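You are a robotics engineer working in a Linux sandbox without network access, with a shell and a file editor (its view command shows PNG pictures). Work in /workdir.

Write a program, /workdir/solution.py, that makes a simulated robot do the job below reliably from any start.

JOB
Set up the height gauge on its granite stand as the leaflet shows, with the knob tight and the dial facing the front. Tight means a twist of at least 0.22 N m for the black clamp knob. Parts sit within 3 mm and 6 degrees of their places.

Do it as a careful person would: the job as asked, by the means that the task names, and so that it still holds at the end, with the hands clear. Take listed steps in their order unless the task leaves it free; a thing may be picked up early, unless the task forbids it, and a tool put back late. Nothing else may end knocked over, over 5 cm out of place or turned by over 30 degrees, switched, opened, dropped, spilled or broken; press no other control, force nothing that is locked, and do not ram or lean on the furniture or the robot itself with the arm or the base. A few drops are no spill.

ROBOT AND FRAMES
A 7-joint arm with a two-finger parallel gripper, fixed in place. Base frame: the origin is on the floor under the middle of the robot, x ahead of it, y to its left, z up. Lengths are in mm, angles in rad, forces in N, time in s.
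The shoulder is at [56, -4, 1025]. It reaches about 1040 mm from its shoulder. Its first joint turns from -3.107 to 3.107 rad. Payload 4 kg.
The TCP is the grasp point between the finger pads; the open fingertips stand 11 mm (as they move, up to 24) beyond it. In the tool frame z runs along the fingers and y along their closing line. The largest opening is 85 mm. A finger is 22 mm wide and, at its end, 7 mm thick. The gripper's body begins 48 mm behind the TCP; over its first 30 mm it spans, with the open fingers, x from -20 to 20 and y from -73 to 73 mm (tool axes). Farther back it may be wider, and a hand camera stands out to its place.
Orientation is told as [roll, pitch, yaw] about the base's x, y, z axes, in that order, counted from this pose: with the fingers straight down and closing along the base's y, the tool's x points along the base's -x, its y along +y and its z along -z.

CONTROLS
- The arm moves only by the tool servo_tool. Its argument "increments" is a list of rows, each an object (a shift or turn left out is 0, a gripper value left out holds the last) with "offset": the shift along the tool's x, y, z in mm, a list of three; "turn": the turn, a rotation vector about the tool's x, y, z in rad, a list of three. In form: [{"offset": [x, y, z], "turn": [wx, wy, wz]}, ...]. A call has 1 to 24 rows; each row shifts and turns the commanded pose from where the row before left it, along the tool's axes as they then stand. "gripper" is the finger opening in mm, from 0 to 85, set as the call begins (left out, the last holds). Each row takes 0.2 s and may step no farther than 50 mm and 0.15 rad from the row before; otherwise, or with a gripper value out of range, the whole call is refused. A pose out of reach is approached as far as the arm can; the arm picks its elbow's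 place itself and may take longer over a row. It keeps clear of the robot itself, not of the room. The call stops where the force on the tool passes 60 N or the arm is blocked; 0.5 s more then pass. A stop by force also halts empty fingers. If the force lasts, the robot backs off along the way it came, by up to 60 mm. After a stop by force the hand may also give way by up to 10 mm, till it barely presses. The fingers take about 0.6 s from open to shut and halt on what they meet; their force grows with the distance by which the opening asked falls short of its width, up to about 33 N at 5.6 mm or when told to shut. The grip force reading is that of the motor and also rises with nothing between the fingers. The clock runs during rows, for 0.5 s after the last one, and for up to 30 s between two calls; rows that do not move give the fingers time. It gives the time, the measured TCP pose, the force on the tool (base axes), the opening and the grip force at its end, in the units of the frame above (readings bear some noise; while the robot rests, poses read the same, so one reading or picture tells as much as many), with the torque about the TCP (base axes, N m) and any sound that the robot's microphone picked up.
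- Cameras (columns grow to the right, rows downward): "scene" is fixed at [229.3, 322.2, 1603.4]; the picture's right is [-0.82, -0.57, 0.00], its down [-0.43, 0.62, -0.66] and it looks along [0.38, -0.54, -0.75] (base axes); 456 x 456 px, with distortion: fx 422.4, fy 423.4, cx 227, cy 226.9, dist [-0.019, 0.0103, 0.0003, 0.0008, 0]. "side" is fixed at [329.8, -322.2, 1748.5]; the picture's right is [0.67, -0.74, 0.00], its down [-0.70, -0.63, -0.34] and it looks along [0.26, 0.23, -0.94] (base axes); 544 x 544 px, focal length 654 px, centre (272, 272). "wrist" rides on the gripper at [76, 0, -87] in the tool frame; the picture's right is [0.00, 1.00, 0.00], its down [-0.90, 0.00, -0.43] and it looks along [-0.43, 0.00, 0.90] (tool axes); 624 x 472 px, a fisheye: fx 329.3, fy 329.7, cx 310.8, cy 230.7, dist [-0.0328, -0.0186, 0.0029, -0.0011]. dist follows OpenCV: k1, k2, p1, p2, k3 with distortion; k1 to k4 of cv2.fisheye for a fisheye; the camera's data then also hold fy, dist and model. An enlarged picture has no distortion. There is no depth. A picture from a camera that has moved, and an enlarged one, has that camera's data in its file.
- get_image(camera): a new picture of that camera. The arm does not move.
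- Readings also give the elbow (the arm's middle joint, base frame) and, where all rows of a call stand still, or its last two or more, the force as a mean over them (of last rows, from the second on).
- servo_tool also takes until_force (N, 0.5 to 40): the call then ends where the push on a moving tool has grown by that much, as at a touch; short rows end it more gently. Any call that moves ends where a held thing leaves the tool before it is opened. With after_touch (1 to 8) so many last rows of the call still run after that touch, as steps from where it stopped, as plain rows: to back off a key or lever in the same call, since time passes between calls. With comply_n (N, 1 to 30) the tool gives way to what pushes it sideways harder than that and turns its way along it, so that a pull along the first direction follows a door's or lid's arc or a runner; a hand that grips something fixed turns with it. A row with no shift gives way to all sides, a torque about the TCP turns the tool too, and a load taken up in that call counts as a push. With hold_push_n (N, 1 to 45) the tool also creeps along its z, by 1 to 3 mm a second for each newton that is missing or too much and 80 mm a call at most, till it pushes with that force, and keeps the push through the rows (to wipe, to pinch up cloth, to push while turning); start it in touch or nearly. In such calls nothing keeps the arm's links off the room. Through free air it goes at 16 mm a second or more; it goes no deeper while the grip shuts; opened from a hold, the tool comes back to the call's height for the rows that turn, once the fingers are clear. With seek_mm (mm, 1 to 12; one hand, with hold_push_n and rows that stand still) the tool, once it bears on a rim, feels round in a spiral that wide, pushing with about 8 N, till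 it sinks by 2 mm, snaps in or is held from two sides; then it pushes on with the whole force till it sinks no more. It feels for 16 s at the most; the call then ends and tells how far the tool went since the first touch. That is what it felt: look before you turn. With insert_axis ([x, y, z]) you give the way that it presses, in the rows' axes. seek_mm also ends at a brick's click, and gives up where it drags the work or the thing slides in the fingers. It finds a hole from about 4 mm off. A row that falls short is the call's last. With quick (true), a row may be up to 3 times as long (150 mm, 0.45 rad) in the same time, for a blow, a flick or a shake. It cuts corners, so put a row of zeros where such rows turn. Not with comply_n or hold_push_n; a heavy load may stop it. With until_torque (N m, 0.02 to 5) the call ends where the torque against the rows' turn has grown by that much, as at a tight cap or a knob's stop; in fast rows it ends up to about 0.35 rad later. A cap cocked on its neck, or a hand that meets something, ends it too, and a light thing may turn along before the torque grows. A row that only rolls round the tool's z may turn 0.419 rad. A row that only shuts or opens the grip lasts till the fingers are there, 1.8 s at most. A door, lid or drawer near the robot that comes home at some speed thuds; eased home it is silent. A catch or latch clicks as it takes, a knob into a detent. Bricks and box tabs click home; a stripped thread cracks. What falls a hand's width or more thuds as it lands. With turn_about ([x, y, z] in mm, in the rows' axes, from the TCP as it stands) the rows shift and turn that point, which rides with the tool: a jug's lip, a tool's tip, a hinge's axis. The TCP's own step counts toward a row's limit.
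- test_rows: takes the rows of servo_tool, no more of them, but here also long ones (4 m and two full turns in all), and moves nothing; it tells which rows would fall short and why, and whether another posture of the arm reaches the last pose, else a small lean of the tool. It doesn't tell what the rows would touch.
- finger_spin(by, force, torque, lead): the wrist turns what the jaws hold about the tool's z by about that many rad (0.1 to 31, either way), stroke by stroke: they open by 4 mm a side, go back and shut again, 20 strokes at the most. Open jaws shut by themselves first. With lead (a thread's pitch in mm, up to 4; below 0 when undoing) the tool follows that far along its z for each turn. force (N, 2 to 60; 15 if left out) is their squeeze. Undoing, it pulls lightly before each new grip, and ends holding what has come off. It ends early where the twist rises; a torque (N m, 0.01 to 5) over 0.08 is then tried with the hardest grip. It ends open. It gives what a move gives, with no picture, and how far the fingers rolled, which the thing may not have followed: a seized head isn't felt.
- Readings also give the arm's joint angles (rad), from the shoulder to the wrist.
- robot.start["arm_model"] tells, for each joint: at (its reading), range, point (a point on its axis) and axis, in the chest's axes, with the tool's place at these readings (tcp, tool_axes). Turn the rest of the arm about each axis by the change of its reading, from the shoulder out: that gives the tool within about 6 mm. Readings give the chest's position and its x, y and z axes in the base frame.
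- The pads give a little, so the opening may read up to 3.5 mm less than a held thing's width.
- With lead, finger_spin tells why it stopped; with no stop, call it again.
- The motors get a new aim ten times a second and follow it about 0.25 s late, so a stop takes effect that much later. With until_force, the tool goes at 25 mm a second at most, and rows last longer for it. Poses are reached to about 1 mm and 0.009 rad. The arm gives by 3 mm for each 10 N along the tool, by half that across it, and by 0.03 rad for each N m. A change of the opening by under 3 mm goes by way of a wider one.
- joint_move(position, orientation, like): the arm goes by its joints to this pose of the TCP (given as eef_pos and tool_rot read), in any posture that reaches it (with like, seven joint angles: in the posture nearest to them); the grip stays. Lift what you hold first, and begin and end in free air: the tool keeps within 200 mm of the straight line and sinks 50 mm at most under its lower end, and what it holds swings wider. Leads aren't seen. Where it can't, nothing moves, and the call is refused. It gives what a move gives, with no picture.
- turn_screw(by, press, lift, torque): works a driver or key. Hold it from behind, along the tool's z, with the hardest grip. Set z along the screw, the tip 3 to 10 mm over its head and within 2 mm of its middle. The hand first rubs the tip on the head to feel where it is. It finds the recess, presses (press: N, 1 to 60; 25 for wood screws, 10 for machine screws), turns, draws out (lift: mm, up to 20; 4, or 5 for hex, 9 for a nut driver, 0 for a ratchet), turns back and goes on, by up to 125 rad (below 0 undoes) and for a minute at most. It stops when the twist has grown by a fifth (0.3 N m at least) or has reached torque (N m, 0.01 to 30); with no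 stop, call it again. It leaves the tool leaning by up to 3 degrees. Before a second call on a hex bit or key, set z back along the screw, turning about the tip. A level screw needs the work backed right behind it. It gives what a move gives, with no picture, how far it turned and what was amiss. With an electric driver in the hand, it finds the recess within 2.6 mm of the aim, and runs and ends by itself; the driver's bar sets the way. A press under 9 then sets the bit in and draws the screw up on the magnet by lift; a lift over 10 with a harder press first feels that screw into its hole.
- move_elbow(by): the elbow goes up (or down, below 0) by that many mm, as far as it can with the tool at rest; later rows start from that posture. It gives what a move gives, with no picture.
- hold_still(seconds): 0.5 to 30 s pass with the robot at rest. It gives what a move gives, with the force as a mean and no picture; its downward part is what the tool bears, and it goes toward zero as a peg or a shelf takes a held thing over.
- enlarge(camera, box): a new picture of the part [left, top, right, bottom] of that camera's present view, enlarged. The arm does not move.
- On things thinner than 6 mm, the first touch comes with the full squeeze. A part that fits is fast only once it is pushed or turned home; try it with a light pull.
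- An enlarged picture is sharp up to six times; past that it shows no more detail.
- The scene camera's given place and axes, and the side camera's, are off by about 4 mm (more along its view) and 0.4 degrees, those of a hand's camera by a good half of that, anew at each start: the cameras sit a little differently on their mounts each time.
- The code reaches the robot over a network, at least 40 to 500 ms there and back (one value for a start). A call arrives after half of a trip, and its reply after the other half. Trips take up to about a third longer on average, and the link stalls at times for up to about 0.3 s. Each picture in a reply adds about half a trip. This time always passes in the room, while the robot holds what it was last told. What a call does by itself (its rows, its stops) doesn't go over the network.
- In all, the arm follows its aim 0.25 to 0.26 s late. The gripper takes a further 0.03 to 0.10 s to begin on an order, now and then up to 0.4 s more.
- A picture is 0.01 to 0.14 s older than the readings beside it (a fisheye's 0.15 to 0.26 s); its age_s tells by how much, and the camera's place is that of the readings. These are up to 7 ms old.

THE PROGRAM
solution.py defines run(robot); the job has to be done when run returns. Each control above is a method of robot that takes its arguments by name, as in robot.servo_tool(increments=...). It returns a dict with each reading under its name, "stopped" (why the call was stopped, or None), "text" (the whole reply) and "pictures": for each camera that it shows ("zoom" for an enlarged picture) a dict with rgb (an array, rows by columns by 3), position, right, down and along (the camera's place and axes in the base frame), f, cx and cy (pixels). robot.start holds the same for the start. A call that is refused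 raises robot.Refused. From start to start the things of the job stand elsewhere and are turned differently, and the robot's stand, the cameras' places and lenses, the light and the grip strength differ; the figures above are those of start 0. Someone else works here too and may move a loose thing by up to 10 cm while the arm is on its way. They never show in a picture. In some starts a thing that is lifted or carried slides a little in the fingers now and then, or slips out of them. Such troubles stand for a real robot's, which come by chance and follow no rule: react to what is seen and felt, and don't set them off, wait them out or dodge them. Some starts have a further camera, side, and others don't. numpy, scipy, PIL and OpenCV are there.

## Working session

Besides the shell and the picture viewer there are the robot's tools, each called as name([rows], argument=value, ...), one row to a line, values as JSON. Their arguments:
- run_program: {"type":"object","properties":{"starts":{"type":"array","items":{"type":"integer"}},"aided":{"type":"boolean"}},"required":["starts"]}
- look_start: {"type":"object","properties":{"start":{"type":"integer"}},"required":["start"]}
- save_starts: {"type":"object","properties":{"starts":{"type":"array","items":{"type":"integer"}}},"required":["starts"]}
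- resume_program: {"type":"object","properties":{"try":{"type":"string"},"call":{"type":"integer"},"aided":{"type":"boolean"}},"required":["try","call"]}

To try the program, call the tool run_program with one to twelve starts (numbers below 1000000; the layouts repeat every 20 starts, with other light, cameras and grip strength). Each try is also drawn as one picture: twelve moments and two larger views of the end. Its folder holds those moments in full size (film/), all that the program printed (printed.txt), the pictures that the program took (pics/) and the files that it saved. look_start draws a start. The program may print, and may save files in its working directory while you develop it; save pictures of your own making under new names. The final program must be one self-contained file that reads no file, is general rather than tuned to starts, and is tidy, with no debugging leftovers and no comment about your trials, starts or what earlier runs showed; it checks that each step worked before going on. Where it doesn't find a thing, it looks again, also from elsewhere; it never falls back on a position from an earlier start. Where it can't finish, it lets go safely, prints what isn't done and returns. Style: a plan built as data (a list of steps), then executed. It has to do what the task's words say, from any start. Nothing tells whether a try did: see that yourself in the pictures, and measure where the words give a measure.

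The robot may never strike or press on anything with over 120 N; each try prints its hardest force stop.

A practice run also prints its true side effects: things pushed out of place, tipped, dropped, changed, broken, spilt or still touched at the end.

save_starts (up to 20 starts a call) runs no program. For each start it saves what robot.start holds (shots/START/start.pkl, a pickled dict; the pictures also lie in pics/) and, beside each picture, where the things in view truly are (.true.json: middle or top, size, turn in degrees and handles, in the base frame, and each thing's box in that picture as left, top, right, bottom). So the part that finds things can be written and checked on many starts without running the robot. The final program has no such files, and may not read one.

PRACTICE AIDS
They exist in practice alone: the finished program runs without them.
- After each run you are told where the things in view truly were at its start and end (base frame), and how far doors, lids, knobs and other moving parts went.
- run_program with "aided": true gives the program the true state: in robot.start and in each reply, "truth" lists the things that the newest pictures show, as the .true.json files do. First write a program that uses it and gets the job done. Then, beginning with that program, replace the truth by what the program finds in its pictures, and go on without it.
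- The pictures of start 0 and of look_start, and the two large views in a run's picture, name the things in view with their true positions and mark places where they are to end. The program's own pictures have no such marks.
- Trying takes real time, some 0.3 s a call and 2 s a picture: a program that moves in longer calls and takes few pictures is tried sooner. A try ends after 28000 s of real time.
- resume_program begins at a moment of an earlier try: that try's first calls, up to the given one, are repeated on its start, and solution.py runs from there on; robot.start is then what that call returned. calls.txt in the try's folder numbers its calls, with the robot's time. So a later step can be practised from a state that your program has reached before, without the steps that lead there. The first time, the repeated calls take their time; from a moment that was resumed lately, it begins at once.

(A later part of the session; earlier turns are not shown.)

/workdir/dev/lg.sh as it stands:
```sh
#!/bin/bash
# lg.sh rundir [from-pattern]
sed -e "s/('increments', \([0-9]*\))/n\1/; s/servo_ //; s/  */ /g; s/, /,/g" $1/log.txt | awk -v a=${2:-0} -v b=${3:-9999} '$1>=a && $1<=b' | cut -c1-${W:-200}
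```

```bash
cd /workdir && cat src/e_grips.py; sed -n 1,230p src/f_job.py
```

```text
# ---------------------------------------------------------------- choosing grips

FINGER_ROOM, APPROACH = 18, 55
# limits of a Station
ANYHOW, ASLANT, ON_AXIS, ACROSS_AXIS = (1.25, 0.35, 60), (1.25, 0.85, 60), (0.06, 0.06, 2), (0.6, 0.06, 2)

Move = namedtuple("Move", "cost hold start end")
NO_MOVE = Move(np.inf, None, None, None)


@functools.cache
def holds_of(part):
    """All the ways to have the part between the fingers."""
    holds = []
    for rank, (grip, width, bites) in enumerate(part.grips):
        palm = hand_skin(min(width + FINGER_ROOM, 85))
        palm = palm[palm[:, 2] < -44]
        for lean, (depth, aside) in itertools.product(np.arange(48) * PI / 24, bites):
            pose = grip @ turn(Y * lean) @ FINGERS_DOWN @ shift(aside, 0, depth - fingertip(width))
            skin = place(inverse(pose), part.skin)
            if (min(solid.distance(place(pose, palm)).min() for solid in part.solids) > 3
                    and min(solid.distance(skin).min() for solid in finger_solids(width + 1)) > 0):
                holds.append(Hold(0.4 * rank + 0.25 * (bites[0][0] - depth + abs(aside)), width, pose))
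    return holds


class Station:
    """A pose at which a part may be taken or left, and what each hold costs there.

    limits bound the tilt of the fingers, the tilt of their closing line, and how
    far the pads are beside the part's middle.  A station in the part's seat has a
    heading, counted from the right one.  afterwards is where the part ends if left here.
    """

    def __init__(self, hand, part, pose, limits=ANYHOW, heading=None):
        self.hand, self.part, self.pose, self.limits, self.heading = hand, part, pose, limits, heading
        self.lift, self.efforts, self.afterwards = hand.bench.way_out(part, pose), {}, self
        count = 1 if not part.is_round else 24 if abs(pose[2, 2]) > 0.97 else 2
        self.spun = np.array([pose @ turn(UP * 2 * PI * k / count) for k in range(count)])
        self.least = np.array([self.grips(hold)[0].min(initial=np.inf) for hold in holds_of(part)])

    def grips(self, hold):
        """The poses of the hand that a hold allows here, each with a cost that leaves out reach and room."""
        grips = self.spun @ hold.pose
        leans, slants = np.arccos(np.clip(-grips[:, 2, 2], -1, 1)), np.abs(grips[:, 2, 1])
        pads = grips[:, :3, 3] + grips[:, :3, 2] * (fingertip(hold.width) - 8)
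        levers = np.linalg.norm((pads - self.part.centre(self.pose))[:, :2], axis=1)
        allowed = (np.c_[leans, slants, levers] < self.limits).all(1)
        return (hold.cost / 2 + 2 * leans + 5 * leans ** 3 + 10 * slants + levers / 15)[allowed], grips[allowed]

    def rate(self, hold, margin=0.0):
        """The whole cost of a hold here, and the hand in the part's frame."""
        reach, best = self.hand.reach, (np.inf, None)
        options = [(cost + max(reach.strain(grip), reach.strain(raised(grip, self.lift))), grip)
                   for cost, grip in zip(*self.grips(hold))]
        for cost, grip in sorted(options, key=lambda option: option[0]):
            if cost < best[0] and (total := cost + self.crowding(grip, hold.width, margin)) < best[0]:
                best = total, inverse(self.pose) @ grip
        return best

    def effort(self, index):
        if index not in self.efforts:
            self.efforts[index] = self.rate(holds_of(self.part)[index], margin=1.2)
        return self.efforts[index]

    def crowding(self, grip, width, margin):
        """A cost for the hand's nearness to other things as it comes, grips and lifts; infinite within the margin."""
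        bench, away = self.hand.bench, self.hand.reach.within(backed(grip, APPROACH), 3)
        points = np.vstack([hand_skin(min(width + FINGER_ROOM, 85)), hand_skin(width)])
        tips, gap = points[:, 2] > -12, 40
        if place(grip, points)[:, 2].min() < bench.height + margin:
            return np.inf
        for pose in (grip, backed(grip, APPROACH / 2), away, raised(grip, self.lift)):
            gap = min(gap, bench.gap(place(pose, points[~tips]), self.part))
            if min(gap - 1, bench.gap(place(pose, points[tips]), self.part)) < margin:
                return np.inf
        return 4 * ramp(gap, 20, 2)


def link(start, end):
    """The easiest move of a part from one station to another in one grip."""
    best, bounds = NO_MOVE, start.least + end.least
    for index in np.argsort(bounds):
        if bounds[index] >= best.cost:
            break
        pick_cost, pick = start.effort(index)
        if pick_cost + end.least[index] < best.cost and (cost := pick_cost + end.effort(index)[0]) < best.cost:
            best = Move(cost, holds_of(start.part)[index]._replace(pose=pick), start, end)
    return best


def first_move(starts, goal, make_stations):
    """The first move on the shortest way from one of the starts to the goal, by way of other stations if need be."""
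    def onward(origins):
        moves = [(link(origin, station), cost) for origin in origins for cost, station in reached]
        return min((move._replace(cost=move.cost + cost) for move, cost in moves), key=lambda move: move.cost)

    reached, others = [(0, goal)], None
    while reached:
        move = onward(starts)
        if move.hold:
            return move
        others = make_stations() if others is None else others
        costs = [(onward([station.afterwards]).cost, station) for station in others]
        reached = [(cost, station) for cost, station in costs if cost < np.inf]
        others = [station for cost, station in costs if cost == np.inf]
    raise Trouble(f"no grip brings the {goal.part.name} to its place")


# ---------------------------------------------------------------- finding things

BENCH_HEIGHT = 740  # a first guess; it is measured at the stand
LOOKOUTS = [hand_pose(np.array([x, y, z, 0, -lean, PI + yaw])) for x, y, z, lean, yaw in (
    (440, 0, 1090, 0.44, 0), (440, -220, 1090, 0.44, 0), (440, 220, 1090, 0.44, 0),
    (620, -200, 1070, 0.44, -0.3), (620, 150, 1070, 0.44, 0.3), (360, -120, 1070, 0.1, 0), (360, 180, 1070, 0.1, 0))]
STAND_VIEWS = [(380, 0, 0.45), (280, 1.6, 0.3), (240, 0, 0), (240, 0, 0.6), (280, -1.6, 0.3)]  # distance, roll, lean
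GOOD_SHARE = 0.55  # of a thing's edges that a picture has to show

# A part's pose on the stand; how far over it the part stops when it is put in; and how far
# over that stop the part passes into its hole.
Seat = namedtuple("Seat", "pose rest entries")
SEATS = {ANVIL: Seat(SOCKET @ shift(z=28), 0, [10]), SLEEVE: Seat(COLUMN @ shift(z=38), 0, [131]),
         ARM: Seat(COLUMN @ shift(z=146), 0, [23]), KNOB: Seat(COLUMN @ shift(z=170), 7.7, [4.3]),
         DIAL: Seat(SOCKET @ shift(z=202), 0, [40, 26])}


class Finder:
    """Keeps the poses of the things up to date.  fitted has those of the parts on the stand, in its frame."""

    def __init__(self, hand, camera):
        self.hand, self.camera, self.bench = hand, camera, hand.bench
        self.poses, self.fitted, self.view = self.bench.poses, {}, None

    def seat_of(self, part):
        return self.poses[STAND] @ SEATS[part].pose

    def rest_of(self, part, heading=0.0):
        """Where a part stops when it is put into its seat."""
        pose = raised(self.seat_of(part), SEATS[part].rest) @ turn(UP * heading)
        if part is DIAL:
            pose[:2, 3] = (self.poses[ARM] @ DIAL_HOLE)[:2, 3]
        return pose

    def shape(self, thing):
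        return STAND.carrying(self.fitted.items()) if thing is STAND else thing

    def landmarks(self, thing):
        """The shape to measure.  Once they hide its socket and column, anvil and knob mark the stand."""
        if thing is STAND and KNOB in self.fitted:
            return STAND.carrying((part, SEATS[part].pose) for part in (ANVIL, KNOB))
        return thing

    def record(self, thing, pose):
        self.poses[thing] = pose
        if thing is STAND:
            self.poses.update({part: pose @ seat for part, seat in self.fitted.items()})
        elif thing in self.fitted:
            self.fitted[thing] = inverse(self.poses[STAND]) @ pose

    def lose(self, thing):
        for lost in [thing, *self.fitted] if thing is STAND else [thing]:
            self.bench.lose(lost)

    def overview(self, lookout):
        self.hand.travel(lookout)
        overview = Overview(self.camera.whole(), self.bench.height)
        self.bench.add_mat(overview)
        return overview

    def guesses(self, thing, overview, least, tops=()):
        """Poses, on the bench or on some tops, at which the colours of an overview fit the thing; the best first."""
        others = self.bench.solids(thing)
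        spots = [(spot, self.bench.height) for spot in overview.spots(thing, others)]
        if thing is DIAL and HOLDER in self.poses:
            spots.append((place(self.poses[HOLDER], UP * 65), self.bench.height))
        spots += [(top + UP * 10, top[2]) for top in tops]
        guesses = [match_looks(self.shape(thing), [overview.view], *spot, coarse=2)[0] for spot in spots]
        guesses.sort(key=lambda guess: 0.3 * self.bench.remoteness(thing, guess.pose) - guess.merit)
        return [guess.pose for guess in guesses
                if guess.colour > least and overview.view.shows(place(guess.pose, thing.skin), others).mean() > 0.6]

    def identify(self, thing, guess, views, floors):
        fit = recognise(views, self.shape(thing), thing.centre(guess), floors, self.bench.solids(thing))
        if fit.share > (0.45 if thing is HOLDER else GOOD_SHARE):
            self.record(thing, fit.pose)
            return True
        return False

    def spot(self, thing, overview):
        """Tries the likeliest places of an overview for the thing, each in a close-up."""
        return any(self.identify(thing, guess, [self.camera.close_up(place(guess, thing.skin), 35)],
                                 [self.bench.height]) for guess in self.guesses(thing, overview, 0.62)[:2])

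    def examine(self, part, guess):
        """Looks from two sides, and from a safe height, for a part that may lie anyhow near a guess."""
        views = []
        self.poses[part] = guess
        try:
            for _ in range(2):
                ways = [unit(view.eye - part.centre(guess)) for view in views] + [UP]
                self.hand.travel(self.camera.viewpoint(part, guess, 340, not_from=ways))
                views.append(self.camera.close_up(place(guess, part.skin), 35))
        finally:
            del self.poses[part]
        return self.identify(part, guess, views, self.bench.floors(views[0].eye, part.centre(guess)))

    def measure(self, thing, play=None):
        """Fits a thing anew from where the hand is; tells whether it is still there."""
        pose, others = self.poses[thing], self.bench.solids(thing)
        self.view = self.camera.close_up(place(pose, thing.skin), 12)
        fit = refit([self.view], self.landmarks(thing), pose, others, play or (ON_FLOOR if thing is STAND else LOOSE))
        flat = thing.alike(thing.laid(fit.pose, self.bench.height), fit.pose)
        if thing is not STAND and apart(flat, fit.pose)[0] < 8:
            flat = polish([self.view], thing, flat, frame(thing.centre(flat)), ON_FLOOR, others)
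            fit = flat if flat.share > 0.9 * fit.share else fit
        if fit.share > GOOD_SHARE:
            self.record(thing, thing.alike(fit.pose, pose))
        return fit.share > GOOD_SHARE

    def confirm(self, thing):
        """Goes near and measures the thing."""
        self.hand.travel(self.camera.viewpoint(thing, self.poses[thing], 150 + 1.6 * thing.radius, not_from=[UP]))
        return self.measure(thing)

    def find(self, thing):
        """Makes sure of a thing's pose; searches for it where it is gone."""
        if thing in self.poses:
            pose = self.poses[thing]
            if pose[2, 2] > 0.99 and self.confirm(thing):
                return
            self.lose(thing)
            if thing is not STAND and self.examine(thing, pose):
                return
        self.search(thing)

    def search(self, thing):
        """Looks where the thing was seen last, then from one lookout after another."""
        lookouts, tried, last = LOOKOUTS, [], self.bench.last_seen.get(thing)
        self.hand.rise(LOOKOUTS[-1][2, 3])
        if last is not None:
            if thing is not STAND and self.has_dropped_in(thing, last):
                return
            lookouts = [self.camera.lookout(last, LOOKOUTS[0][2, 3])] + lookouts
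        for lookout in lookouts:
            overview = self.overview(lookout)
            if thing is STAND:
                if self.spot(STAND, overview):
                    return
                continue
            if thing is DIAL:
                self.spot(HOLDER, overview)
            untried = (guess for guess in self.guesses(thing, overview, 0.55, self.bench.tops())
                       if all(np.linalg.norm(thing.centre(guess) - other) > 20 for other in tried))
            for guess in itertools.islice(untried, 2):
                if self.examine(thing, guess):
                    return
                tried.append(thing.centre(guess))
        raise Trouble(f"the {thing.name} is not found")

    def has_dropped_in(self, part, last):
        """Whether a part that was last seen near its seat sits there."""
        pose = self.rest_of(part)
        if np.linalg.norm((part.centre(pose) - last)[:2]) < 120:
            self.poses[part] = pose
            if self.confirm(part):
                return True
            del self.poses[part]
        return False

    def survey(self):
        """Looks the whole bench over."""
        missing = [STAND, HOLDER, TILE, ARM, SLEEVE, ANVIL, KNOB, DIAL]
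        for count, lookout in enumerate(LOOKOUTS):
            if count >= 3 and set(missing) <= {HOLDER, TILE}:
                return
            overview = self.overview(lookout)
            for ends in overview.boards * (count < 3):
                self.bench.add_board(*ends)
            missing = [thing for thing in missing if not self.spot(thing, overview)]

    def calibrate(self):
        """Finds how the camera sits on the hand from several views of the stand."""
        lens, views, poses = self.camera.lens, [], []
        if STAND not in self.poses:
            self.search(STAND)
        for distance, roll, lean in STAND_VIEWS:
            self.hand.travel(self.camera.viewpoint(STAND, self.poses[STAND], distance, roll, lean))
            if not self.measure(STAND, (20, 20, 10, 0.02, 0.02, 0.5)):
                self.lose(STAND)
                raise Trouble("the stand is not where it was")
            views.append(self.view)
            poses.append(inverse(self.view.pose) @ self.poses[STAND])

        def misfit(x):
            stand = frame(x[6:9]) @ turn(UP * x[9])
            errors = [inverse(stand) @ view.given @ twist(x[:6]) @ pose for view, pose in zip(views, poses)]
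            return np.r_[x[:3] / 20, x[3:6] * 10, np.ravel([[e[:3, 3], rotation_vector(e) * 50] for e in errors])]

        stand = self.poses[STAND]
        x = least_squares(misfit, np.r_[np.zeros(6), stand[:3, 3], np.arctan2(stand[1, 0], stand[0, 0])]).x
        lens.mount, stand, others = twist(x[:6]), frame(x[6:9]) @ turn(UP * x[9]), self.bench.solids(STAND)
        stand = fit_edges(views, STAND, stand, stand, (20, 20, 5, 0.001, 0.001, 0.5), others,
                          (1.5, 1, 1, 0.7, 0.6, 0.6), mount_play=[2] * 3 + [0.005] * 3)
        if min(edge_quality([view], STAND, stand, others)[0] for view in views) < GOOD_SHARE:
            lens.mount = HERE
            raise Trouble("the views of the stand disagree")
        self.poses[STAND], self.bench.height = stand, stand[2, 3]

    def measure_load(self):
        """Fits the held part, which may have slid or tipped between the pads."""
        hand, part = self.hand, self.hand.load
        points = place(hand.pose @ hand.load_pose, part.skin)
        views = [self.camera.close_up(np.vstack([points, points + 20 * hand.pose[:3, 2]]), 12, past_load=False)]
        tool = self.camera.hand_at(views[0])
        pose, axes = tool @ hand.load_pose, tool @ shift(z=fingertip(hand.opening) - 10)
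        slid = [rough for tip in (0.05, 0.4) for rough in
                explore(views, part, frame(13 * tool[:3, 2]) @ pose, axes, (12, 0, 23, 0, tip, 0), 1.2)]
        poses = [explore(views, part, rough, axes, (3, 0, 3, 0, 0.1, 0), 0.6, count=1)[0] for rough in [pose] + slid]
        fit = unless_beaten(polish(views, part, pose, axes, UNMOVED),
                            (polish(views, part, near, axes, IN_HAND) for near in [pose] + poses))
        if part is DIAL and hand.load_width > 50:  # its round case can roll between the pads
            rolled = explore(views, part, fit.pose, fit.pose @ FACING, (0.3, 0.3, 0.3, 0, 0, 0.4), 0.6)
            fit = unless_beaten(fit, (polish(views, part, near, axes, ROLLING) for near in rolled))
        if fit.share > 0.5:
            hand.load_pose = inverse(tool) @ fit.pose


# ---------------------------------------------------------------- the job

HOME = hand_pose(np.array([440, 0, 1120, 0, 0, PI]))
CLEAR_HEIGHT, HOVER = 1000, 30
PITCH, CATCH, TIGHT = 1.25, 6, 0.32  # the knob's thread, the turn that starts it, and its twist in N m
HEADINGS = np.arange(12) * PI / 6
PATIENCE, MOVES = 5, 6


class Job:
```

```bash
cd /workdir && sed -n 230,530p src/f_job.py
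```

```text
class Job:
    def __init__(self, robot):
        self.mishaps = Trouble, robot.Refused, ValueError, LookupError, ArithmeticError, cv2.error
        self.bench = Bench(BENCH_HEIGHT)
        self.hand = Hand(robot, self.bench)
        self.finder = Finder(self.hand, Camera(robot, self.hand))
        self.poses = self.bench.poses

    # ---- where the parts go

    def is_seated(self, part, headroom=0):
        error = inverse(self.finder.seat_of(part)) @ self.poses[part]
        offset = error[:3, 3] - UP * np.clip(error[2, 3], 0, headroom)
        tilt = np.linalg.norm(swing(UP, error[:3, 2]))
        yaw = 0 if part.is_round else abs(np.arctan2(error[1, 0], error[0, 0]))
        return np.linalg.norm(offset) < (2 if part is DIAL else 2.5) and tilt < 0.075 and yaw < 0.06

    def knob_limits(self):
        """The hand turns the knob from right above; it leans only where the arm is too short for that."""
        reach, above = self.hand.reach, raised(self.finder.rest_of(KNOB), 40) @ FINGERS_DOWN
        return ON_AXIS if reach.posture(above)[0] < reach.longest - 5 else ACROSS_AXIS

    def seat_station(self, part, heading=0.0):
        limits = self.knob_limits() if part is KNOB else ANYHOW
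        return Station(self.hand, part, self.finder.rest_of(part, heading), limits, heading)

    def spare_stations(self, part):
        """Places where a part can be left, to be taken in another grip."""
        stations, rests = [], {ARM: ARM.rests[:1], DIAL: DIAL.rests[1:3]}.get(part, part.rests)
        for spot in self.bench.free_spots(self.hand.reach, 2, part):
            for rest, count in rests:
                for heading in HEADINGS[:count]:
                    pose = frame(spot) @ turn(UP * heading) @ frame(-part.centre(rest) * [1, 1, 0]) @ rest
                    stations.append(Station(self.hand, part, pose))
                    if part is ARM:  # set down on an edge, it tips flat
                        stations.append(Station(self.hand, ARM, ARM.on(pose @ turn(Y * -0.75), spot[2]), ASLANT))
                        stations[-1].afterwards = stations[-2]
        return stations

    def plan_move(self, part):
        def other_stations():
            headings = HEADINGS[1:] if part is DIAL else []
            return self.spare_stations(part) + [self.seat_station(part, heading) for heading in headings]

        starts = [Station(self.hand, part, part.tidied(self.poses[part]) @ twin) for twin in part.twins]
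        return first_move(starts, self.seat_station(part), other_stations)

    # ---- handling the parts

    def grip(self, part, hold, play=LOOSE):
        hand, reach = self.hand, self.hand.reach
        hand.set_opening(hold.width + FINGER_ROOM)
        hand.travel(reach.within(backed(self.poses[part] @ hold.pose, APPROACH), 5))
        if not self.finder.measure(part, play):
            raise Trouble(f"the {part.name} is not where it was")
        grip = self.poses[part] @ hold.pose
        near = reach.within(backed(grip, APPROACH - 15), 5)
        hand.follow(hand.line_to(hand.aim, near))
        hand.settle(near, tolerance=1.5)
        if not hand.slide(grip[:3, 3] - near[:3, 3], 6):
            raise Trouble(f"the fingers met something on the way to the {part.name}")
        hand.settle(grip, tolerance=0.8)
        hand.set_opening(0)
        if not -4.5 < hand.opening - hold.width < 2:
            raise Trouble(f"the fingers missed the {part.name}")

    def pick(self, part, move):
        self.poses[part] = move.start.pose
        self.grip(part, move.hold)
        self.bench.lose(part)
        self.hand.take(part, move.hold)
        safe_bite = min(self.hand.bite() - 3, 7)
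        self.lift()
        self.finder.measure_load()
        if self.hand.bite() < safe_bite:
            self.let_go()
            raise Trouble(f"the {part.name} slid to the fingertips")

    def lift(self):
        """Draws the held part up till it is free, or lets go where it sticks."""
        hand, part = self.hand, self.hand.load
        if not hand.slide(UP * self.bench.way_out(part, hand.pose @ hand.load_pose), 15):
            self.release()
            raise Trouble(f"the {part.name} sticks")

    def hover(self, station):
        """Carries the held part to above a station, if its grip allows; gives the hand's pose there."""
        hand = self.hand
        _, put = station.rate(hand.hold())
        if put is None:
            return None
        hand.load_pose = inverse(put)
        hand.travel(hand.reach.within(raised(station.pose @ put, station.lift + HOVER), 8))
        self.finder.measure_load()
        return station.pose @ put

    def insert(self, part, heading):
        """Brings the held part into its seat; tells whether it went in."""
        finder, is_confirmed = self.finder, False
        for _ in range(5):
            station = self.seat_station(part, heading)
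            planned = self.hover(station)
            if planned is None:
                break
            if not (finder.measure(STAND) or is_confirmed):
                finder.find(STAND)
                is_confirmed = True
                continue
            if part is DIAL:
                finder.measure(ARM, ON_FLOOR)
            seat = finder.rest_of(part, heading)
            distance, angle = apart(planned, seat @ inverse(self.hand.load_pose))
            if distance < 5 and angle < 0.07 and len(station.grips(self.hand.hold())[0]):
                if self.lower(part, seat, station.lift):
                    return True
                self.lift()
                is_confirmed = False
        return False

    def lower(self, part, seat, lift):
        """Lowers the held part till it bears on its seat, feeling for the hole where it meets the rim."""
        hand = self.hand
        goal, tip = seat @ inverse(hand.load_pose), place(hand.load_pose, UP * part.skin[:, 2].min())
        stops = [hand.reach.within(raised(goal, lift + HOVER), 8)]
        stops += [raised(goal, entry + 2.5) for entry in SEATS[part].entries]
        hand.settle(stops[0], tip, 1.5)
        for last, stop in zip(stops, stops[1:]):
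            if not hand.slide(stop[:3, 3] - last[:3, 3], 6):
                return False
            hand.settle(stop, tip)
        home = goal[2, 3] + min(SEATS[part].entries[-1] - 1.8, 4.5)
        for _ in range(3):
            if hand.slide(UP * -8, 10, step=1) and hand.slide(UP * (min(goal[2, 3] - hand.pose[2, 3], 0) - 10), 8):
                return False
            if hand.pose[2, 3] > home:
                hand.feel(4, 10)
            if hand.pose[2, 3] < home:
                return hand.pose[2, 3] > goal[2, 3] - 6
        return False

    def put_down(self, wished=None):
        """Sets the held part on the mat: at a wished station, or else at the easiest one."""
        hand, part = self.hand, self.hand.load
        if not (wished and wished.rate(hand.hold())[0] < np.inf):
            wished = min(self.spare_stations(part), key=lambda station: station.rate(hand.hold())[0])
        if self.hover(wished) is not None:
            hand.follow(hand.line_to(hand.aim, raised(wished.pose @ inverse(hand.load_pose), wished.lift + 5)))
        self.let_go()

    def let_go(self):
        """Lowers the held part till it touches, and opens the fingers."""
        hand, part = self.hand, self.hand.load
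        height = place(hand.pose @ hand.load_pose, part.skin)[:, 2].min() - self.bench.height
        hand.slide(UP * -(height + 8), 3, step=1.5)
        self.release()

    def release(self):
        hand = self.hand
        if hand.load:
            self.poses[hand.load], hand.load = hand.pose @ hand.load_pose, None
        hand.set_opening(hand.opening + FINGER_ROOM)
        hand.follow(hand.line_to(hand.aim, backed(hand.aim, APPROACH)))

    def spin_knob(self, angle):
        """Turns the knob on its thread; tells whether that made it tight."""
        height = self.hand.pose[2, 3]
        is_tight = self.hand.screw(self.poses[KNOB][:3, 3], angle, TIGHT, PITCH)
        self.poses[KNOB] = raised(self.poses[KNOB], self.hand.pose[2, 3] - height)
        return is_tight

    # ---- the steps of the plan

    def start(self):
        self.hand.straighten(HOME)
        self.hand.set_opening(85)
        self.finder.survey()

    def measure_stand(self):
        self.finder.calibrate()

    def find_missing(self):
        for part in SEATS:
            if part not in self.poses:
                self.finder.search(part)

    def fit(self, part):
        """Moves a part, in as many grips as it takes, till it is seen in its seat."""
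        finder = self.finder
        for _ in range(MOVES):
            if STAND not in self.poses:
                finder.search(STAND)
            finder.find(part)
            if self.is_seated(part, SEATS[part].rest):
                if part is not KNOB:
                    finder.fitted[part] = SEATS[part].pose
                return
            move = self.plan_move(part)
            self.pick(part, move)
            if move.end.heading is None:
                self.put_down(move.end)
            elif self.insert(part, move.end.heading):
                self.leave_in_seat(part, move.end.heading)
            else:
                self.put_down()
        raise Trouble(f"the {part.name} does not come to sit right")

    def leave_in_seat(self, part, heading):
        """Lets go of a part in its seat; the knob is first started on its thread."""
        finder = self.finder
        if part is KNOB:
            self.poses[KNOB] = finder.rest_of(KNOB)
            self.spin_knob(CATCH)
        if part is DIAL:
            self.centre_dial()
        self.release()
        if not finder.measure(STAND):
            self.bench.lose(part)
            finder.find(STAND)
        self.poses[part] = finder.rest_of(part, heading)

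    def centre_dial(self):
        """The arm has play on the column: the held dial gauge swings it to right over the anvil."""
        hand, across = self.hand, self.poses[STAND][:3, 0]
        collar = place(hand.load_pose, UP * -31.5)
        error = (self.finder.seat_of(DIAL)[:3, 3] - place(hand.pose, collar)) @ across
        hand.settle(frame(across * error) @ hand.pose, collar, 0.7)
        self.finder.record(ARM, self.finder.seat_of(ARM))

    def tighten(self):
        """Starts the knob on its thread, takes it anew on the axis, and turns it till the twist rises."""
        self.fit(KNOB)
        self.poses[KNOB] = frame(self.poses[KNOB][:3, 3])
        start, end = (Station(self.hand, KNOB, pose, self.knob_limits())
                      for pose in (self.poses[KNOB], self.finder.seat_of(KNOB)))
        self.grip(KNOB, first_move([start], end, list).hold, ON_FLOOR)
        lowest = self.finder.seat_of(KNOB)[2, 3] - 2.5
        tight = any(self.spin_knob(31) for _ in range(8) if self.poses[KNOB][2, 3] > lowest)
        self.release()
        self.finder.find(KNOB)
        if not (tight and self.is_seated(KNOB)):
            raise Trouble("the knob does not draw tight")
        self.finder.fitted[KNOB] = SEATS[KNOB].pose
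        self.finder.find(STAND)
        self.finder.measure(ARM, ON_FLOOR)

    def withdraw(self):
        self.hand.travel(HOME)

    # ---- carrying out the plan

    def recover(self):
        """After trouble: sets down what is held, and gets the hand clear."""
        hand = self.hand
        stages = [(lambda: hand.load, self.lift), (lambda: hand.load, self.put_down), (lambda: hand.load, self.let_go),
                  (lambda: hand.room(hand.pose) < 20 or hand.opening < 15, self.release),
                  (lambda: True, lambda: hand.rise(CLEAR_HEIGHT)), (hand.is_twisted, lambda: hand.straighten(HOME))]
        for is_needed, stage in stages:
            hand.aim = hand.pose
            with contextlib.suppress(*self.mishaps):
                if is_needed():
                    stage()

    def attempt(self, name, action, arguments):
        """Carries out a step, starting it anew after trouble, unless the same trouble keeps coming."""
        troubles = Counter()
        while max(troubles.values(), default=0) < PATIENCE and troubles.total() < 3 * PATIENCE:
            try:
                action(self, *arguments)
                return True
            except self.mishaps as mishap:
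                print(f"{name}: {mishap}")
                troubles[str(mishap)] += 1
                self.recover()
        return False


PLAN = [
    ("look the bench over", Job.start, ()),
    ("measure the stand", Job.measure_stand, ()),
    ("find all the parts", Job.find_missing, ()),
    ("put the anvil into the socket", Job.fit, (ANVIL,)),
    ("put the sleeve over the column", Job.fit, (SLEEVE,)),
    ("put the arm onto the column", Job.fit, (ARM,)),
    ("screw the knob on tight", Job.tighten, ()),
    ("put the dial gauge into the arm, facing the front", Job.fit, (DIAL,)),
    ("take the hand away", Job.withdraw, ()),
]


def run(robot):
    job = Job(robot)
    for index, step in enumerate(PLAN):
        if not job.attempt(*step):
            print("Not done: " + "; ".join(name for name, _, _ in PLAN[index:]))
            return
    print("The height gauge is set up.")
```

```bash
cd /workdir && cat dev/debug.py && cat dev/sum.sh dev/L.sh && dev/sum.sh 025 | cut -c1-220
```

```text
# ======== DEBUG WRAPPER (not part of the final program)
import time as _time, pickle as _pickle, traceback as _tb
from PIL import Image as _Image
np.set_printoptions(suppress=True, linewidth=200, precision=2)
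_log = open('log.txt', 'w'); _S = dict(T={}, clock=0, n=0, pics=0, job=None, faults=[])
_N = {STAND:'granite gauge stand',ANVIL:'round anvil',ARM:'blue gauge arm',KNOB:'black clamp knob',DIAL:'dial gauge',SLEEVE:'brass height sleeve',HOLDER:'gauge holder',TILE:'anvil holder'}
_NN = {k.name: v for k, v in _N.items()}
def _L(*a): _print('%3d %6.1f' % (_S['n'], _S['clock']), *a, file=_log, flush=True)
_print = print
def print(*a, **k):
    _print(' '.join(map(str, a)).split(': ', 1)[-1][:40], **k); _L('PRINT', *a)
def _desc(th, pose):
    if pose is None: return 'None'
    s = '%s yaw %.1f tilt %.1f' % (th.centre(pose), np.degrees(np.arctan2(pose[1,0], pose[0,0])), np.degrees(np.arccos(np.clip(pose[2,2], -1, 1))))
    t = _S['T'].get(_NN[th.name])
    if t: s += ' | true %s %s %s' % (t['centre'], t['yaw'], t['tilt'])
    return s
class _Robot:
    def __init__(s, r): s._r = r; s.start = r.start; s.Refused = r.Refused; s._take(r.start)
    def _take(s, r):
        if r.get('truth'): _S['T'].update({t['name']: t for t in r['truth']})
        _S['clock'] = r.get('clock', _S['clock'])
    def __getattr__(s, name):
        f = getattr(s._r, name)
        def g(**k):
            if _S['n'] > _S.get('cap', 750): raise SystemError('call cap')
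            r = f(**k); _S['n'] += 1; s._take(r)
            if name not in ('enlarge', 'get_image', 'hold_still') and 'eef_pos' in r:
                kk = {a: (len(b) if a == 'increments' else b) for a, b in k.items()}
                _L('   .', name[:6], *kk.items(), 'p', r['eef_pos'], 'F', r['contact_force'], 'T', r['wrist_torque'], 'w', r['gripper_width'], 'j', np.round(r['joint angles'], 1)[[0, 2, 4, 5]].tolist(), 'STOP' if r['stopped'] else '')
                x = {a: b for a, b in r.items() if a not in ('pictures','truth','text','eef_pos','tool_rot','contact_force','wrist_torque','joint angles','elbow','chest position','chest axes','clock','stopped','gripper_width','grasp_force','mean force') and not a.startswith(('joints allow', 'stopped in'))}
                if x or (r['stopped'] and 'as was asked' not in r['stopped']): _L('   TEXT', x, (r['stopped'] or '')[:90])
            return r
        return g
def _draw(views, thing, pose, others, tag):
    ims = []
    for view in views:
        im = np.array(view.picture['rgb']).copy()
        if pose is not None:
            pts, n, g, seen = edge_gaps(view, thing, pose, 1.2, others)
            for p, ok in zip(view.project(pts), seen & (np.abs(g) < .45)): cv2.circle(im, (int(p[0]*16), int(p[1]*16)), 18, (0,255,0) if ok else (255,0,0), -1, cv2.LINE_AA, 4)
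        ims.append(cv2.resize(im, (600, 600), interpolation=cv2.INTER_AREA))
    im = np.hstack(ims); name = 'f%03d_%s_%s' % (_S['n'], thing.name.split()[-1], tag)
    cv2.putText(im, name, (5, 20), 0, .7, (255, 255, 0), 2)
    _Image.fromarray(im).save(name + '.jpg', quality=85)
    if _S.get('dump') or tag == 'exa':
        S = lambda ss: [(s.pose, s.half, s.is_round) for s in ss]
        _pickle.dump(dict(pictures=[v.picture for v in views], mount=views[0].lens.mount, mat=views[0].lens.mat, hands=[S(v.hand) for v in views], others=S(others), pose=pose, thing=thing.name, handpose=_S['job'].hand.pose, T=dict(_S['T']), args=_S.get('args')), open(name + '.pkl', 'wb'))
_recognise = recognise
def recognise(views, thing, spot, floors, others):
    t = _time.process_time(); fit = _recognise(views, thing, spot, floors, others); _S['args'] = spot, floors
    _L('recognise', thing.name, len(views), 'share %.2f merit %.2f' % (fit.share, fit.merit), _desc(thing, fit.pose), 'cpu %.1f' % (_time.process_time() - t)); _draw(views, thing, fit.pose, others, 'rec' if len(views) < 2 else 'exa')
    return fit
def _wrap(cls, name, after=None):
    f = getattr(cls, name)
    def g(self, *a, **k):
        t = _time.process_time()
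        _L('>>', name, *[x.name if isinstance(x, Thing) else x for x in a if isinstance(x, (Thing, int, float))])
        try: r = f(self, *a, **k)
        except Exception as e:
            if not getattr(e, '_seen', 0): _L('!!', name, repr(e) if isinstance(e, Trouble) else 'Error ' + _tb.format_exc()[-900:]); e._seen = 1
            raise
        if after: _L('<<', name, after(self, a, r), 'cpu %.1f' % (_time.process_time() - t))
        return r
    g.__name__ = name
    setattr(cls, name, g)
def _six(p): return '%s %s' % (p[:3, 3], np.degrees(rotation_vector(p)))
_measure = Finder.measure
def _dmeasure(self, thing, *a, **k):
    ok = _measure(self, thing, *a, **k); pose = self.poses[thing]; others = self.bench.solids(thing)
    sh = self.landmarks(thing); _L('fit' if ok else 'FIT FAILED', thing.name, '%.2f n %d' % edge_quality([self.view], sh, pose, others), _desc(thing, pose)); _draw([self.view], sh, pose, others, 'fit')
    return ok
Finder.measure = _dmeasure
_close = Camera.close_up
def _dclose(self, *a, **k): _S['view'] = _close(self, *a, **k); return _S['view']
Camera.close_up = _dclose
_ml = Finder.measure_load
def _measure_load(self):
    h = self.hand; b = h.load_pose; _ml(self); v = _S['view']; pose = self.camera.hand_at(v) @ h.load_pose
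    _L('load' if h.load_pose is not b else 'LOAD FIT FAILED', '%.2f n %d' % edge_quality([v], h.load, pose), 'bite', h.bite(), 'change', place(h.load_pose, h.load.middle) - place(b, h.load.middle), np.degrees(rotation_vector(h.load_pose @ inverse(b))), _desc(h.load, pose)); _draw([v], h.load, pose, (), 'load')
Finder.measure_load = _measure_load
_wrap(Finder, 'calibrate', lambda s, a, r: 'mount %s bench %.2f %s' % (_six(s.camera.lens.mount), s.bench.height, _desc(STAND, s.poses[STAND])))
_wrap(Job, 'plan_move', lambda s, a, r: 'cost %.2f w %d pick %s %s to %s %s' % (r.cost, r.hold.width, s.hand.reach.coordinates(r.start.pose @ r.hold.pose), np.array(s.hand.reach.posture(r.start.pose @ r.hold.pose)), r.end.heading, _desc(a[0], r.end.pose).split('|')[0]))
_wrap(Job, 'is_seated', lambda s, a, r: '%s %s' % (r, _six(inverse(s.finder.seat_of(a[0])) @ s.poses[a[0]])))
_settle = Hand.settle
def _dsettle(self, goal, *a, **k):
    n = _S['n']; pt = a[0] if a else UP * 0; e0 = place(self.pose, pt) - place(goal, pt); r = _settle(self, goal, *a, **k)
    _L('settled in', _S['n'] - n, 'from', e0, 'to', place(self.pose, pt) - place(goal, pt), np.degrees(rotation_vector(self.pose @ inverse(goal))), 'aim off', self.aim[:3, 3] - self.pose[:3, 3])
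    return r
Hand.settle = _dsettle
for _n in ('centre_dial', 'grip', 'pick', 'insert', 'release', 'tighten', 'put_down', 'recover', 'let_go', 'hover', 'lift', 'fit', 'start', 'withdraw'): _wrap(Job, _n)
_wrap(Job, 'lower', lambda s, a, r: r)
for _n in ('search', 'find', 'examine', 'has_dropped_in', 'survey'): _wrap(Finder, _n)
_wrap(Hand, 'straighten'); _wrap(Hand, 'feel')
PLAN = [(a, getattr(Job, b.__name__), *c) for a, b, *c in PLAN]
_init = Job.__init__
def _dinit(self, robot): _S['job'] = self; _init(self, robot)
Job.__init__ = _dinit
# fault injection: (part word, method after which the fingers open, nth time, extra rise, pitch)
_FAULTS = {}
def _fault(job, where):
    h = job.hand
    for f in _S['faults']:
        if h.load and f[0] in h.load.name and f[1] == where:
            _S['faults'].remove(f); _L('FAULT', f)
            if where == 'lift': h.follow(h.line_to(h.aim, h.reach.within(raised(turn(np.array(f[3]), h.aim[:3, 3]) @ h.aim, f[2]), 10)))
            else: h.follow(h.line_to(h.aim, h.reach.within(frame(f[2]) @ h.aim, 10)))
            h.step_through([h.aim] * 3, gripper=85.); h.step_through([h.aim] * 5, gripper=0.)
_lift, _hover = Job.lift, Job.hover
def _flift(self): _lift(self); _fault(self, 'lift')
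def _fhover(self, station): r = _hover(self, station); _fault(self, 'hover'); return r
Job.lift, Job.hover = _flift, _fhover
_run = run
def run(robot):
    if _S.get('random'):
        rng = np.random.default_rng(int(abs(np.sum(np.array(robot.start['eef_pos']) * [1e5, 1e3, 10]) + robot.start['pictures']['wrist']['rgb'].sum())))
        for w in rng.choice(_S.get('parts', ['anvil', 'sleeve', 'arm', 'knob', 'dial']), _S['random'], replace=False):
            a = rng.uniform(0, 2 * PI); d = np.array([np.cos(a), np.sin(a), 0])
            if rng.random() < _S.get('p_lift', .5): _S['faults'].append((str(w), 'lift', int(rng.uniform(40, 100)), np.round(d * rng.uniform(0.2, 0.7), 2).tolist()))
            else: _S['faults'].append((str(w), 'hover', np.round(d * rng.uniform(0, 70)).tolist()))
        _L('FAULTS', _S['faults'])
    try: _run(_Robot(robot))
    except Exception:
        _L(_tb.format_exc()); _print(_tb.format_exc()[-60:])
    j = _S['job']; T = _S['T']
    if T.get(_N[STAND]):
        st = frame(T[_N[STAND]]['centre']) @ turn(UP * np.radians(T[_N[STAND]]['yaw'])) @ shift(z=-91); out = []
        for th in SEATS:
            t = T.get(_N[th])
            if t: out.append('%s %s t%d%s' % (th.name.split()[-1][:5], np.round(place(inverse(st), np.array(t['centre'])) - th.centre(SEATS[th].pose)).astype(int).tolist(), t['tilt'], '' if th.is_round else ' y%d' % np.degrees(wrap(np.radians(t['yaw'] - T[_N[STAND]]['yaw'])))))
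        _L('TRUE', *out)
    for th in (ANVIL, SLEEVE, ARM, KNOB, DIAL):
        try: _L('END', th.name, _six(inverse(j.finder.seat_of(th)) @ j.poses[th]))
        except KeyError: pass
    _L('cpu', _time.process_time())
_grips = Station.grips
def _lgrips(self, hold):
    c, g = _grips(self, hold)
    if _S.get('lean') and self.limits == ACROSS_AXIS: k = g[:, 2, 2] > -np.cos(_S['lean']); return c[k], g[k]
    return c, g
Station.grips = _lgrips
_kl = Job.knob_limits
Job.knob_limits = lambda self: ACROSS_AXIS if _S.get('lean') else _kl(self)
_ov = Finder.overview
def _dov(self, lookout):
    o = _ov(self, lookout); b = self.bench; S = lambda ss: [(s.pose, s.half, s.is_round) for s in ss]
    if _S['n'] > 45: _pickle.dump(dict(picture=o.view.picture, mount=o.view.lens.mount, mat=o.view.lens.mat, hand=S(o.view.hand), poses={t.name: p for t, p in b.poses.items()}, last={t.name: p for t, p in b.last_seen.items()}, height=b.height, T=dict(_S['T'])), open('f%03d_ov.pkl' % _S['n'], 'wb'))
    return o
Finder.overview = _dov
#!/bin/bash
# sum.sh NNN : one summary per start
for d in /workdir/runs/$1_start*; do echo "== $(basename $d) $(tail -1 $d/log.txt | tr -s ' ')"; grep -a "PRINT\|TRUE\|Error\|FAILED\|>> feel\|>> put_down\|lower False" $d/log.txt | grep -av "TEXT\|is set up" | tr -s ' ' | cut -c1-${W:-150}; done
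#!/bin/bash
W=${W:-210} /workdir/dev/lg.sh /workdir/runs/$1 $2 $3 | sed "s/('until_force',/(uf/; s/('gripper',/(g/"
== 025_start100 239 608.2 cpu 47.332035589
 61 117.3 >> feel 4 10
 98 181.6 >> feel 4 10
239 608.2 TRUE anvil [1, 1, 0] t0 sleev [0, 0, 0] t0 arm [0, 1, 0] t0 y0 knob [0, 1, 0] t0 gauge [-2, 1, -1] t0 y0
== 025_start101 274 809.3 cpu 146.904529515
259 780.8 >> feel 4 10
274 809.3 TRUE anvil [1, 0, 0] t0 sleev [0, 0, 0] t0 arm [0, 0, 0] t0 y0 knob [0, 0, 0] t0 gauge [0, 0, -1] t0 y0
== 025_start102 253 735.5 cpu 147.425081999
253 735.5 TRUE anvil [0, 0, 0] t0 sleev [0, -1, 0] t0 arm [0, 0, 0] t0 y0 knob [0, 0, 0] t0 gauge [0, 0, -1] t0 y0
== 025_start103 233 670.3 cpu 60.942245288
233 670.3 TRUE anvil [0, 1, 0] t0 sleev [-1, 0, 0] t0 arm [0, 0, 0] t0 y0 knob [0, 1, 0] t0 gauge [-1, 1, -1] t0 y0
== 025_start104 286 849.9 cpu 121.61035859
 57 163.7 PRINT put the anvil into the socket: the fingers missed the round anvil
 63 174.2 FIT FAILED round anvil 0.00 n 0 [697.56 154.85 751.59] yaw -122.2 tilt 0.0 | true [657.0, 94.0, 752.0] 70.0 0
286 849.9 TRUE anvil [-1, 0, 0] t0 sleev [0, 0, 0] t0 arm [0, 0, 0] t0 y0 knob [0, -1, 0] t0 gauge [-1, 0, -1] t0 y0
== 025_start105 743 1957.1 cpu 421.523045044
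 87 169.4 PRINT put the sleeve over the column: the brass sleeve slipped out of the fingers
217 513.2 PRINT put the sleeve over the column: the brass sleeve is not found
337 840.7 PRINT put the sleeve over the column: the brass sleeve is not found
479 1228.2 PRINT put the sleeve over the column: the brass sleeve is not found
616 1613.0 PRINT put the sleeve over the column: the brass sleeve is not found
742 1950.5 PRINT put the sleeve over the column: the brass sleeve is not found
743 1957.1 PRINT Not done: put the sleeve over the column; put the arm onto the column; screw the knob on tight; put the dial gauge into the arm, faci
743 1957.1 TRUE anvil [0, 1, 0] t0 sleev [-194, -383, -816] t90 arm [164, -150, -146] t0 y-49 knob [146, -62, -170] t0 gauge [194, 99, -123] t0 y29
== 025_start106 254 680.7 cpu 47.322996268
213 597.6 PRINT put the dial gauge into the arm, facing the front: the dial gauge slid to the fingertips
254 680.7 TRUE anvil [-1, 0, 0] t0 sleev [0, 0, 0] t0 arm [-1, 0, 0] t0 y0 knob [0, 0, 0] t0 gauge [-2, 0, -1] t0 y0
== 025_start107 288 862.9 cpu 195.013161299
288 862.9 TRUE anvil [1, -1, 0] t0 sleev [0, -1, 0] t0 arm [0, 0, 0] t0 y0 knob [1, -1, 0] t0 gauge [0, 0, -1] t0 y0
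== 025_start108 246 744.2 cpu 50.156559257
 29 74.6 FIT FAILED granite stand 0.03 n 7 [639.88 23.49 833.62] yaw 77.1 tilt 0.3 | true [634.0, 78.0, 831.0] 83.0 0
 29 74.6 PRINT measure the stand: the stand is not where it was
246 744.2 TRUE anvil [0, 0, 0] t0 sleev [0, 0, 0] t0 arm [0, 0, 0] t0 y0 knob [0, 0, 0] t0 gauge [-1, 0, -1] t0 y0
== 025_start109 315 917.3 cpu 237.979643305
 44 125.5 FIT FAILED granite stand 0.05 n 11 [663.46 -27.33 828.81] yaw -91.4 tilt 0.2 | true [578.0, -78.0, 831.0] -94.0 0
 44 125.5 PRINT measure the stand: the stand is not where it was
315 917.3 TRUE anvil [1, -1, 0] t0 sleev [0, 0, 0] t0 arm [0, 0, 0] t0 y0 knob [0, 0, 0] t0 gauge [0, 0, -1] t0 y0
== 025_start110 251 670.7 cpu 62.30855289
 65 141.0 >> feel 4 10
251 670.7 TRUE anvil [0, -1, 0] t0 sleev [0, 0, 0] t0 arm [0, 0, 0] t0 y0 knob [0, 0, 0] t0 gauge [0, 1, -1] t0 y0
== 025_start111 337 1026.7 cpu 262.22779521
147 485.6 PRINT put the sleeve over the column: the brass sleeve slipped out of the fingers
188 577.1 >> feel 4 10
337 1026.7 TRUE anvil [1, 0, 0] t0 sleev [0, 0, 0] t180 arm [1, 0, 0] t0 y0 knob [0, 0, 0] t0 gauge [1, 0, -1] t0 y0
```

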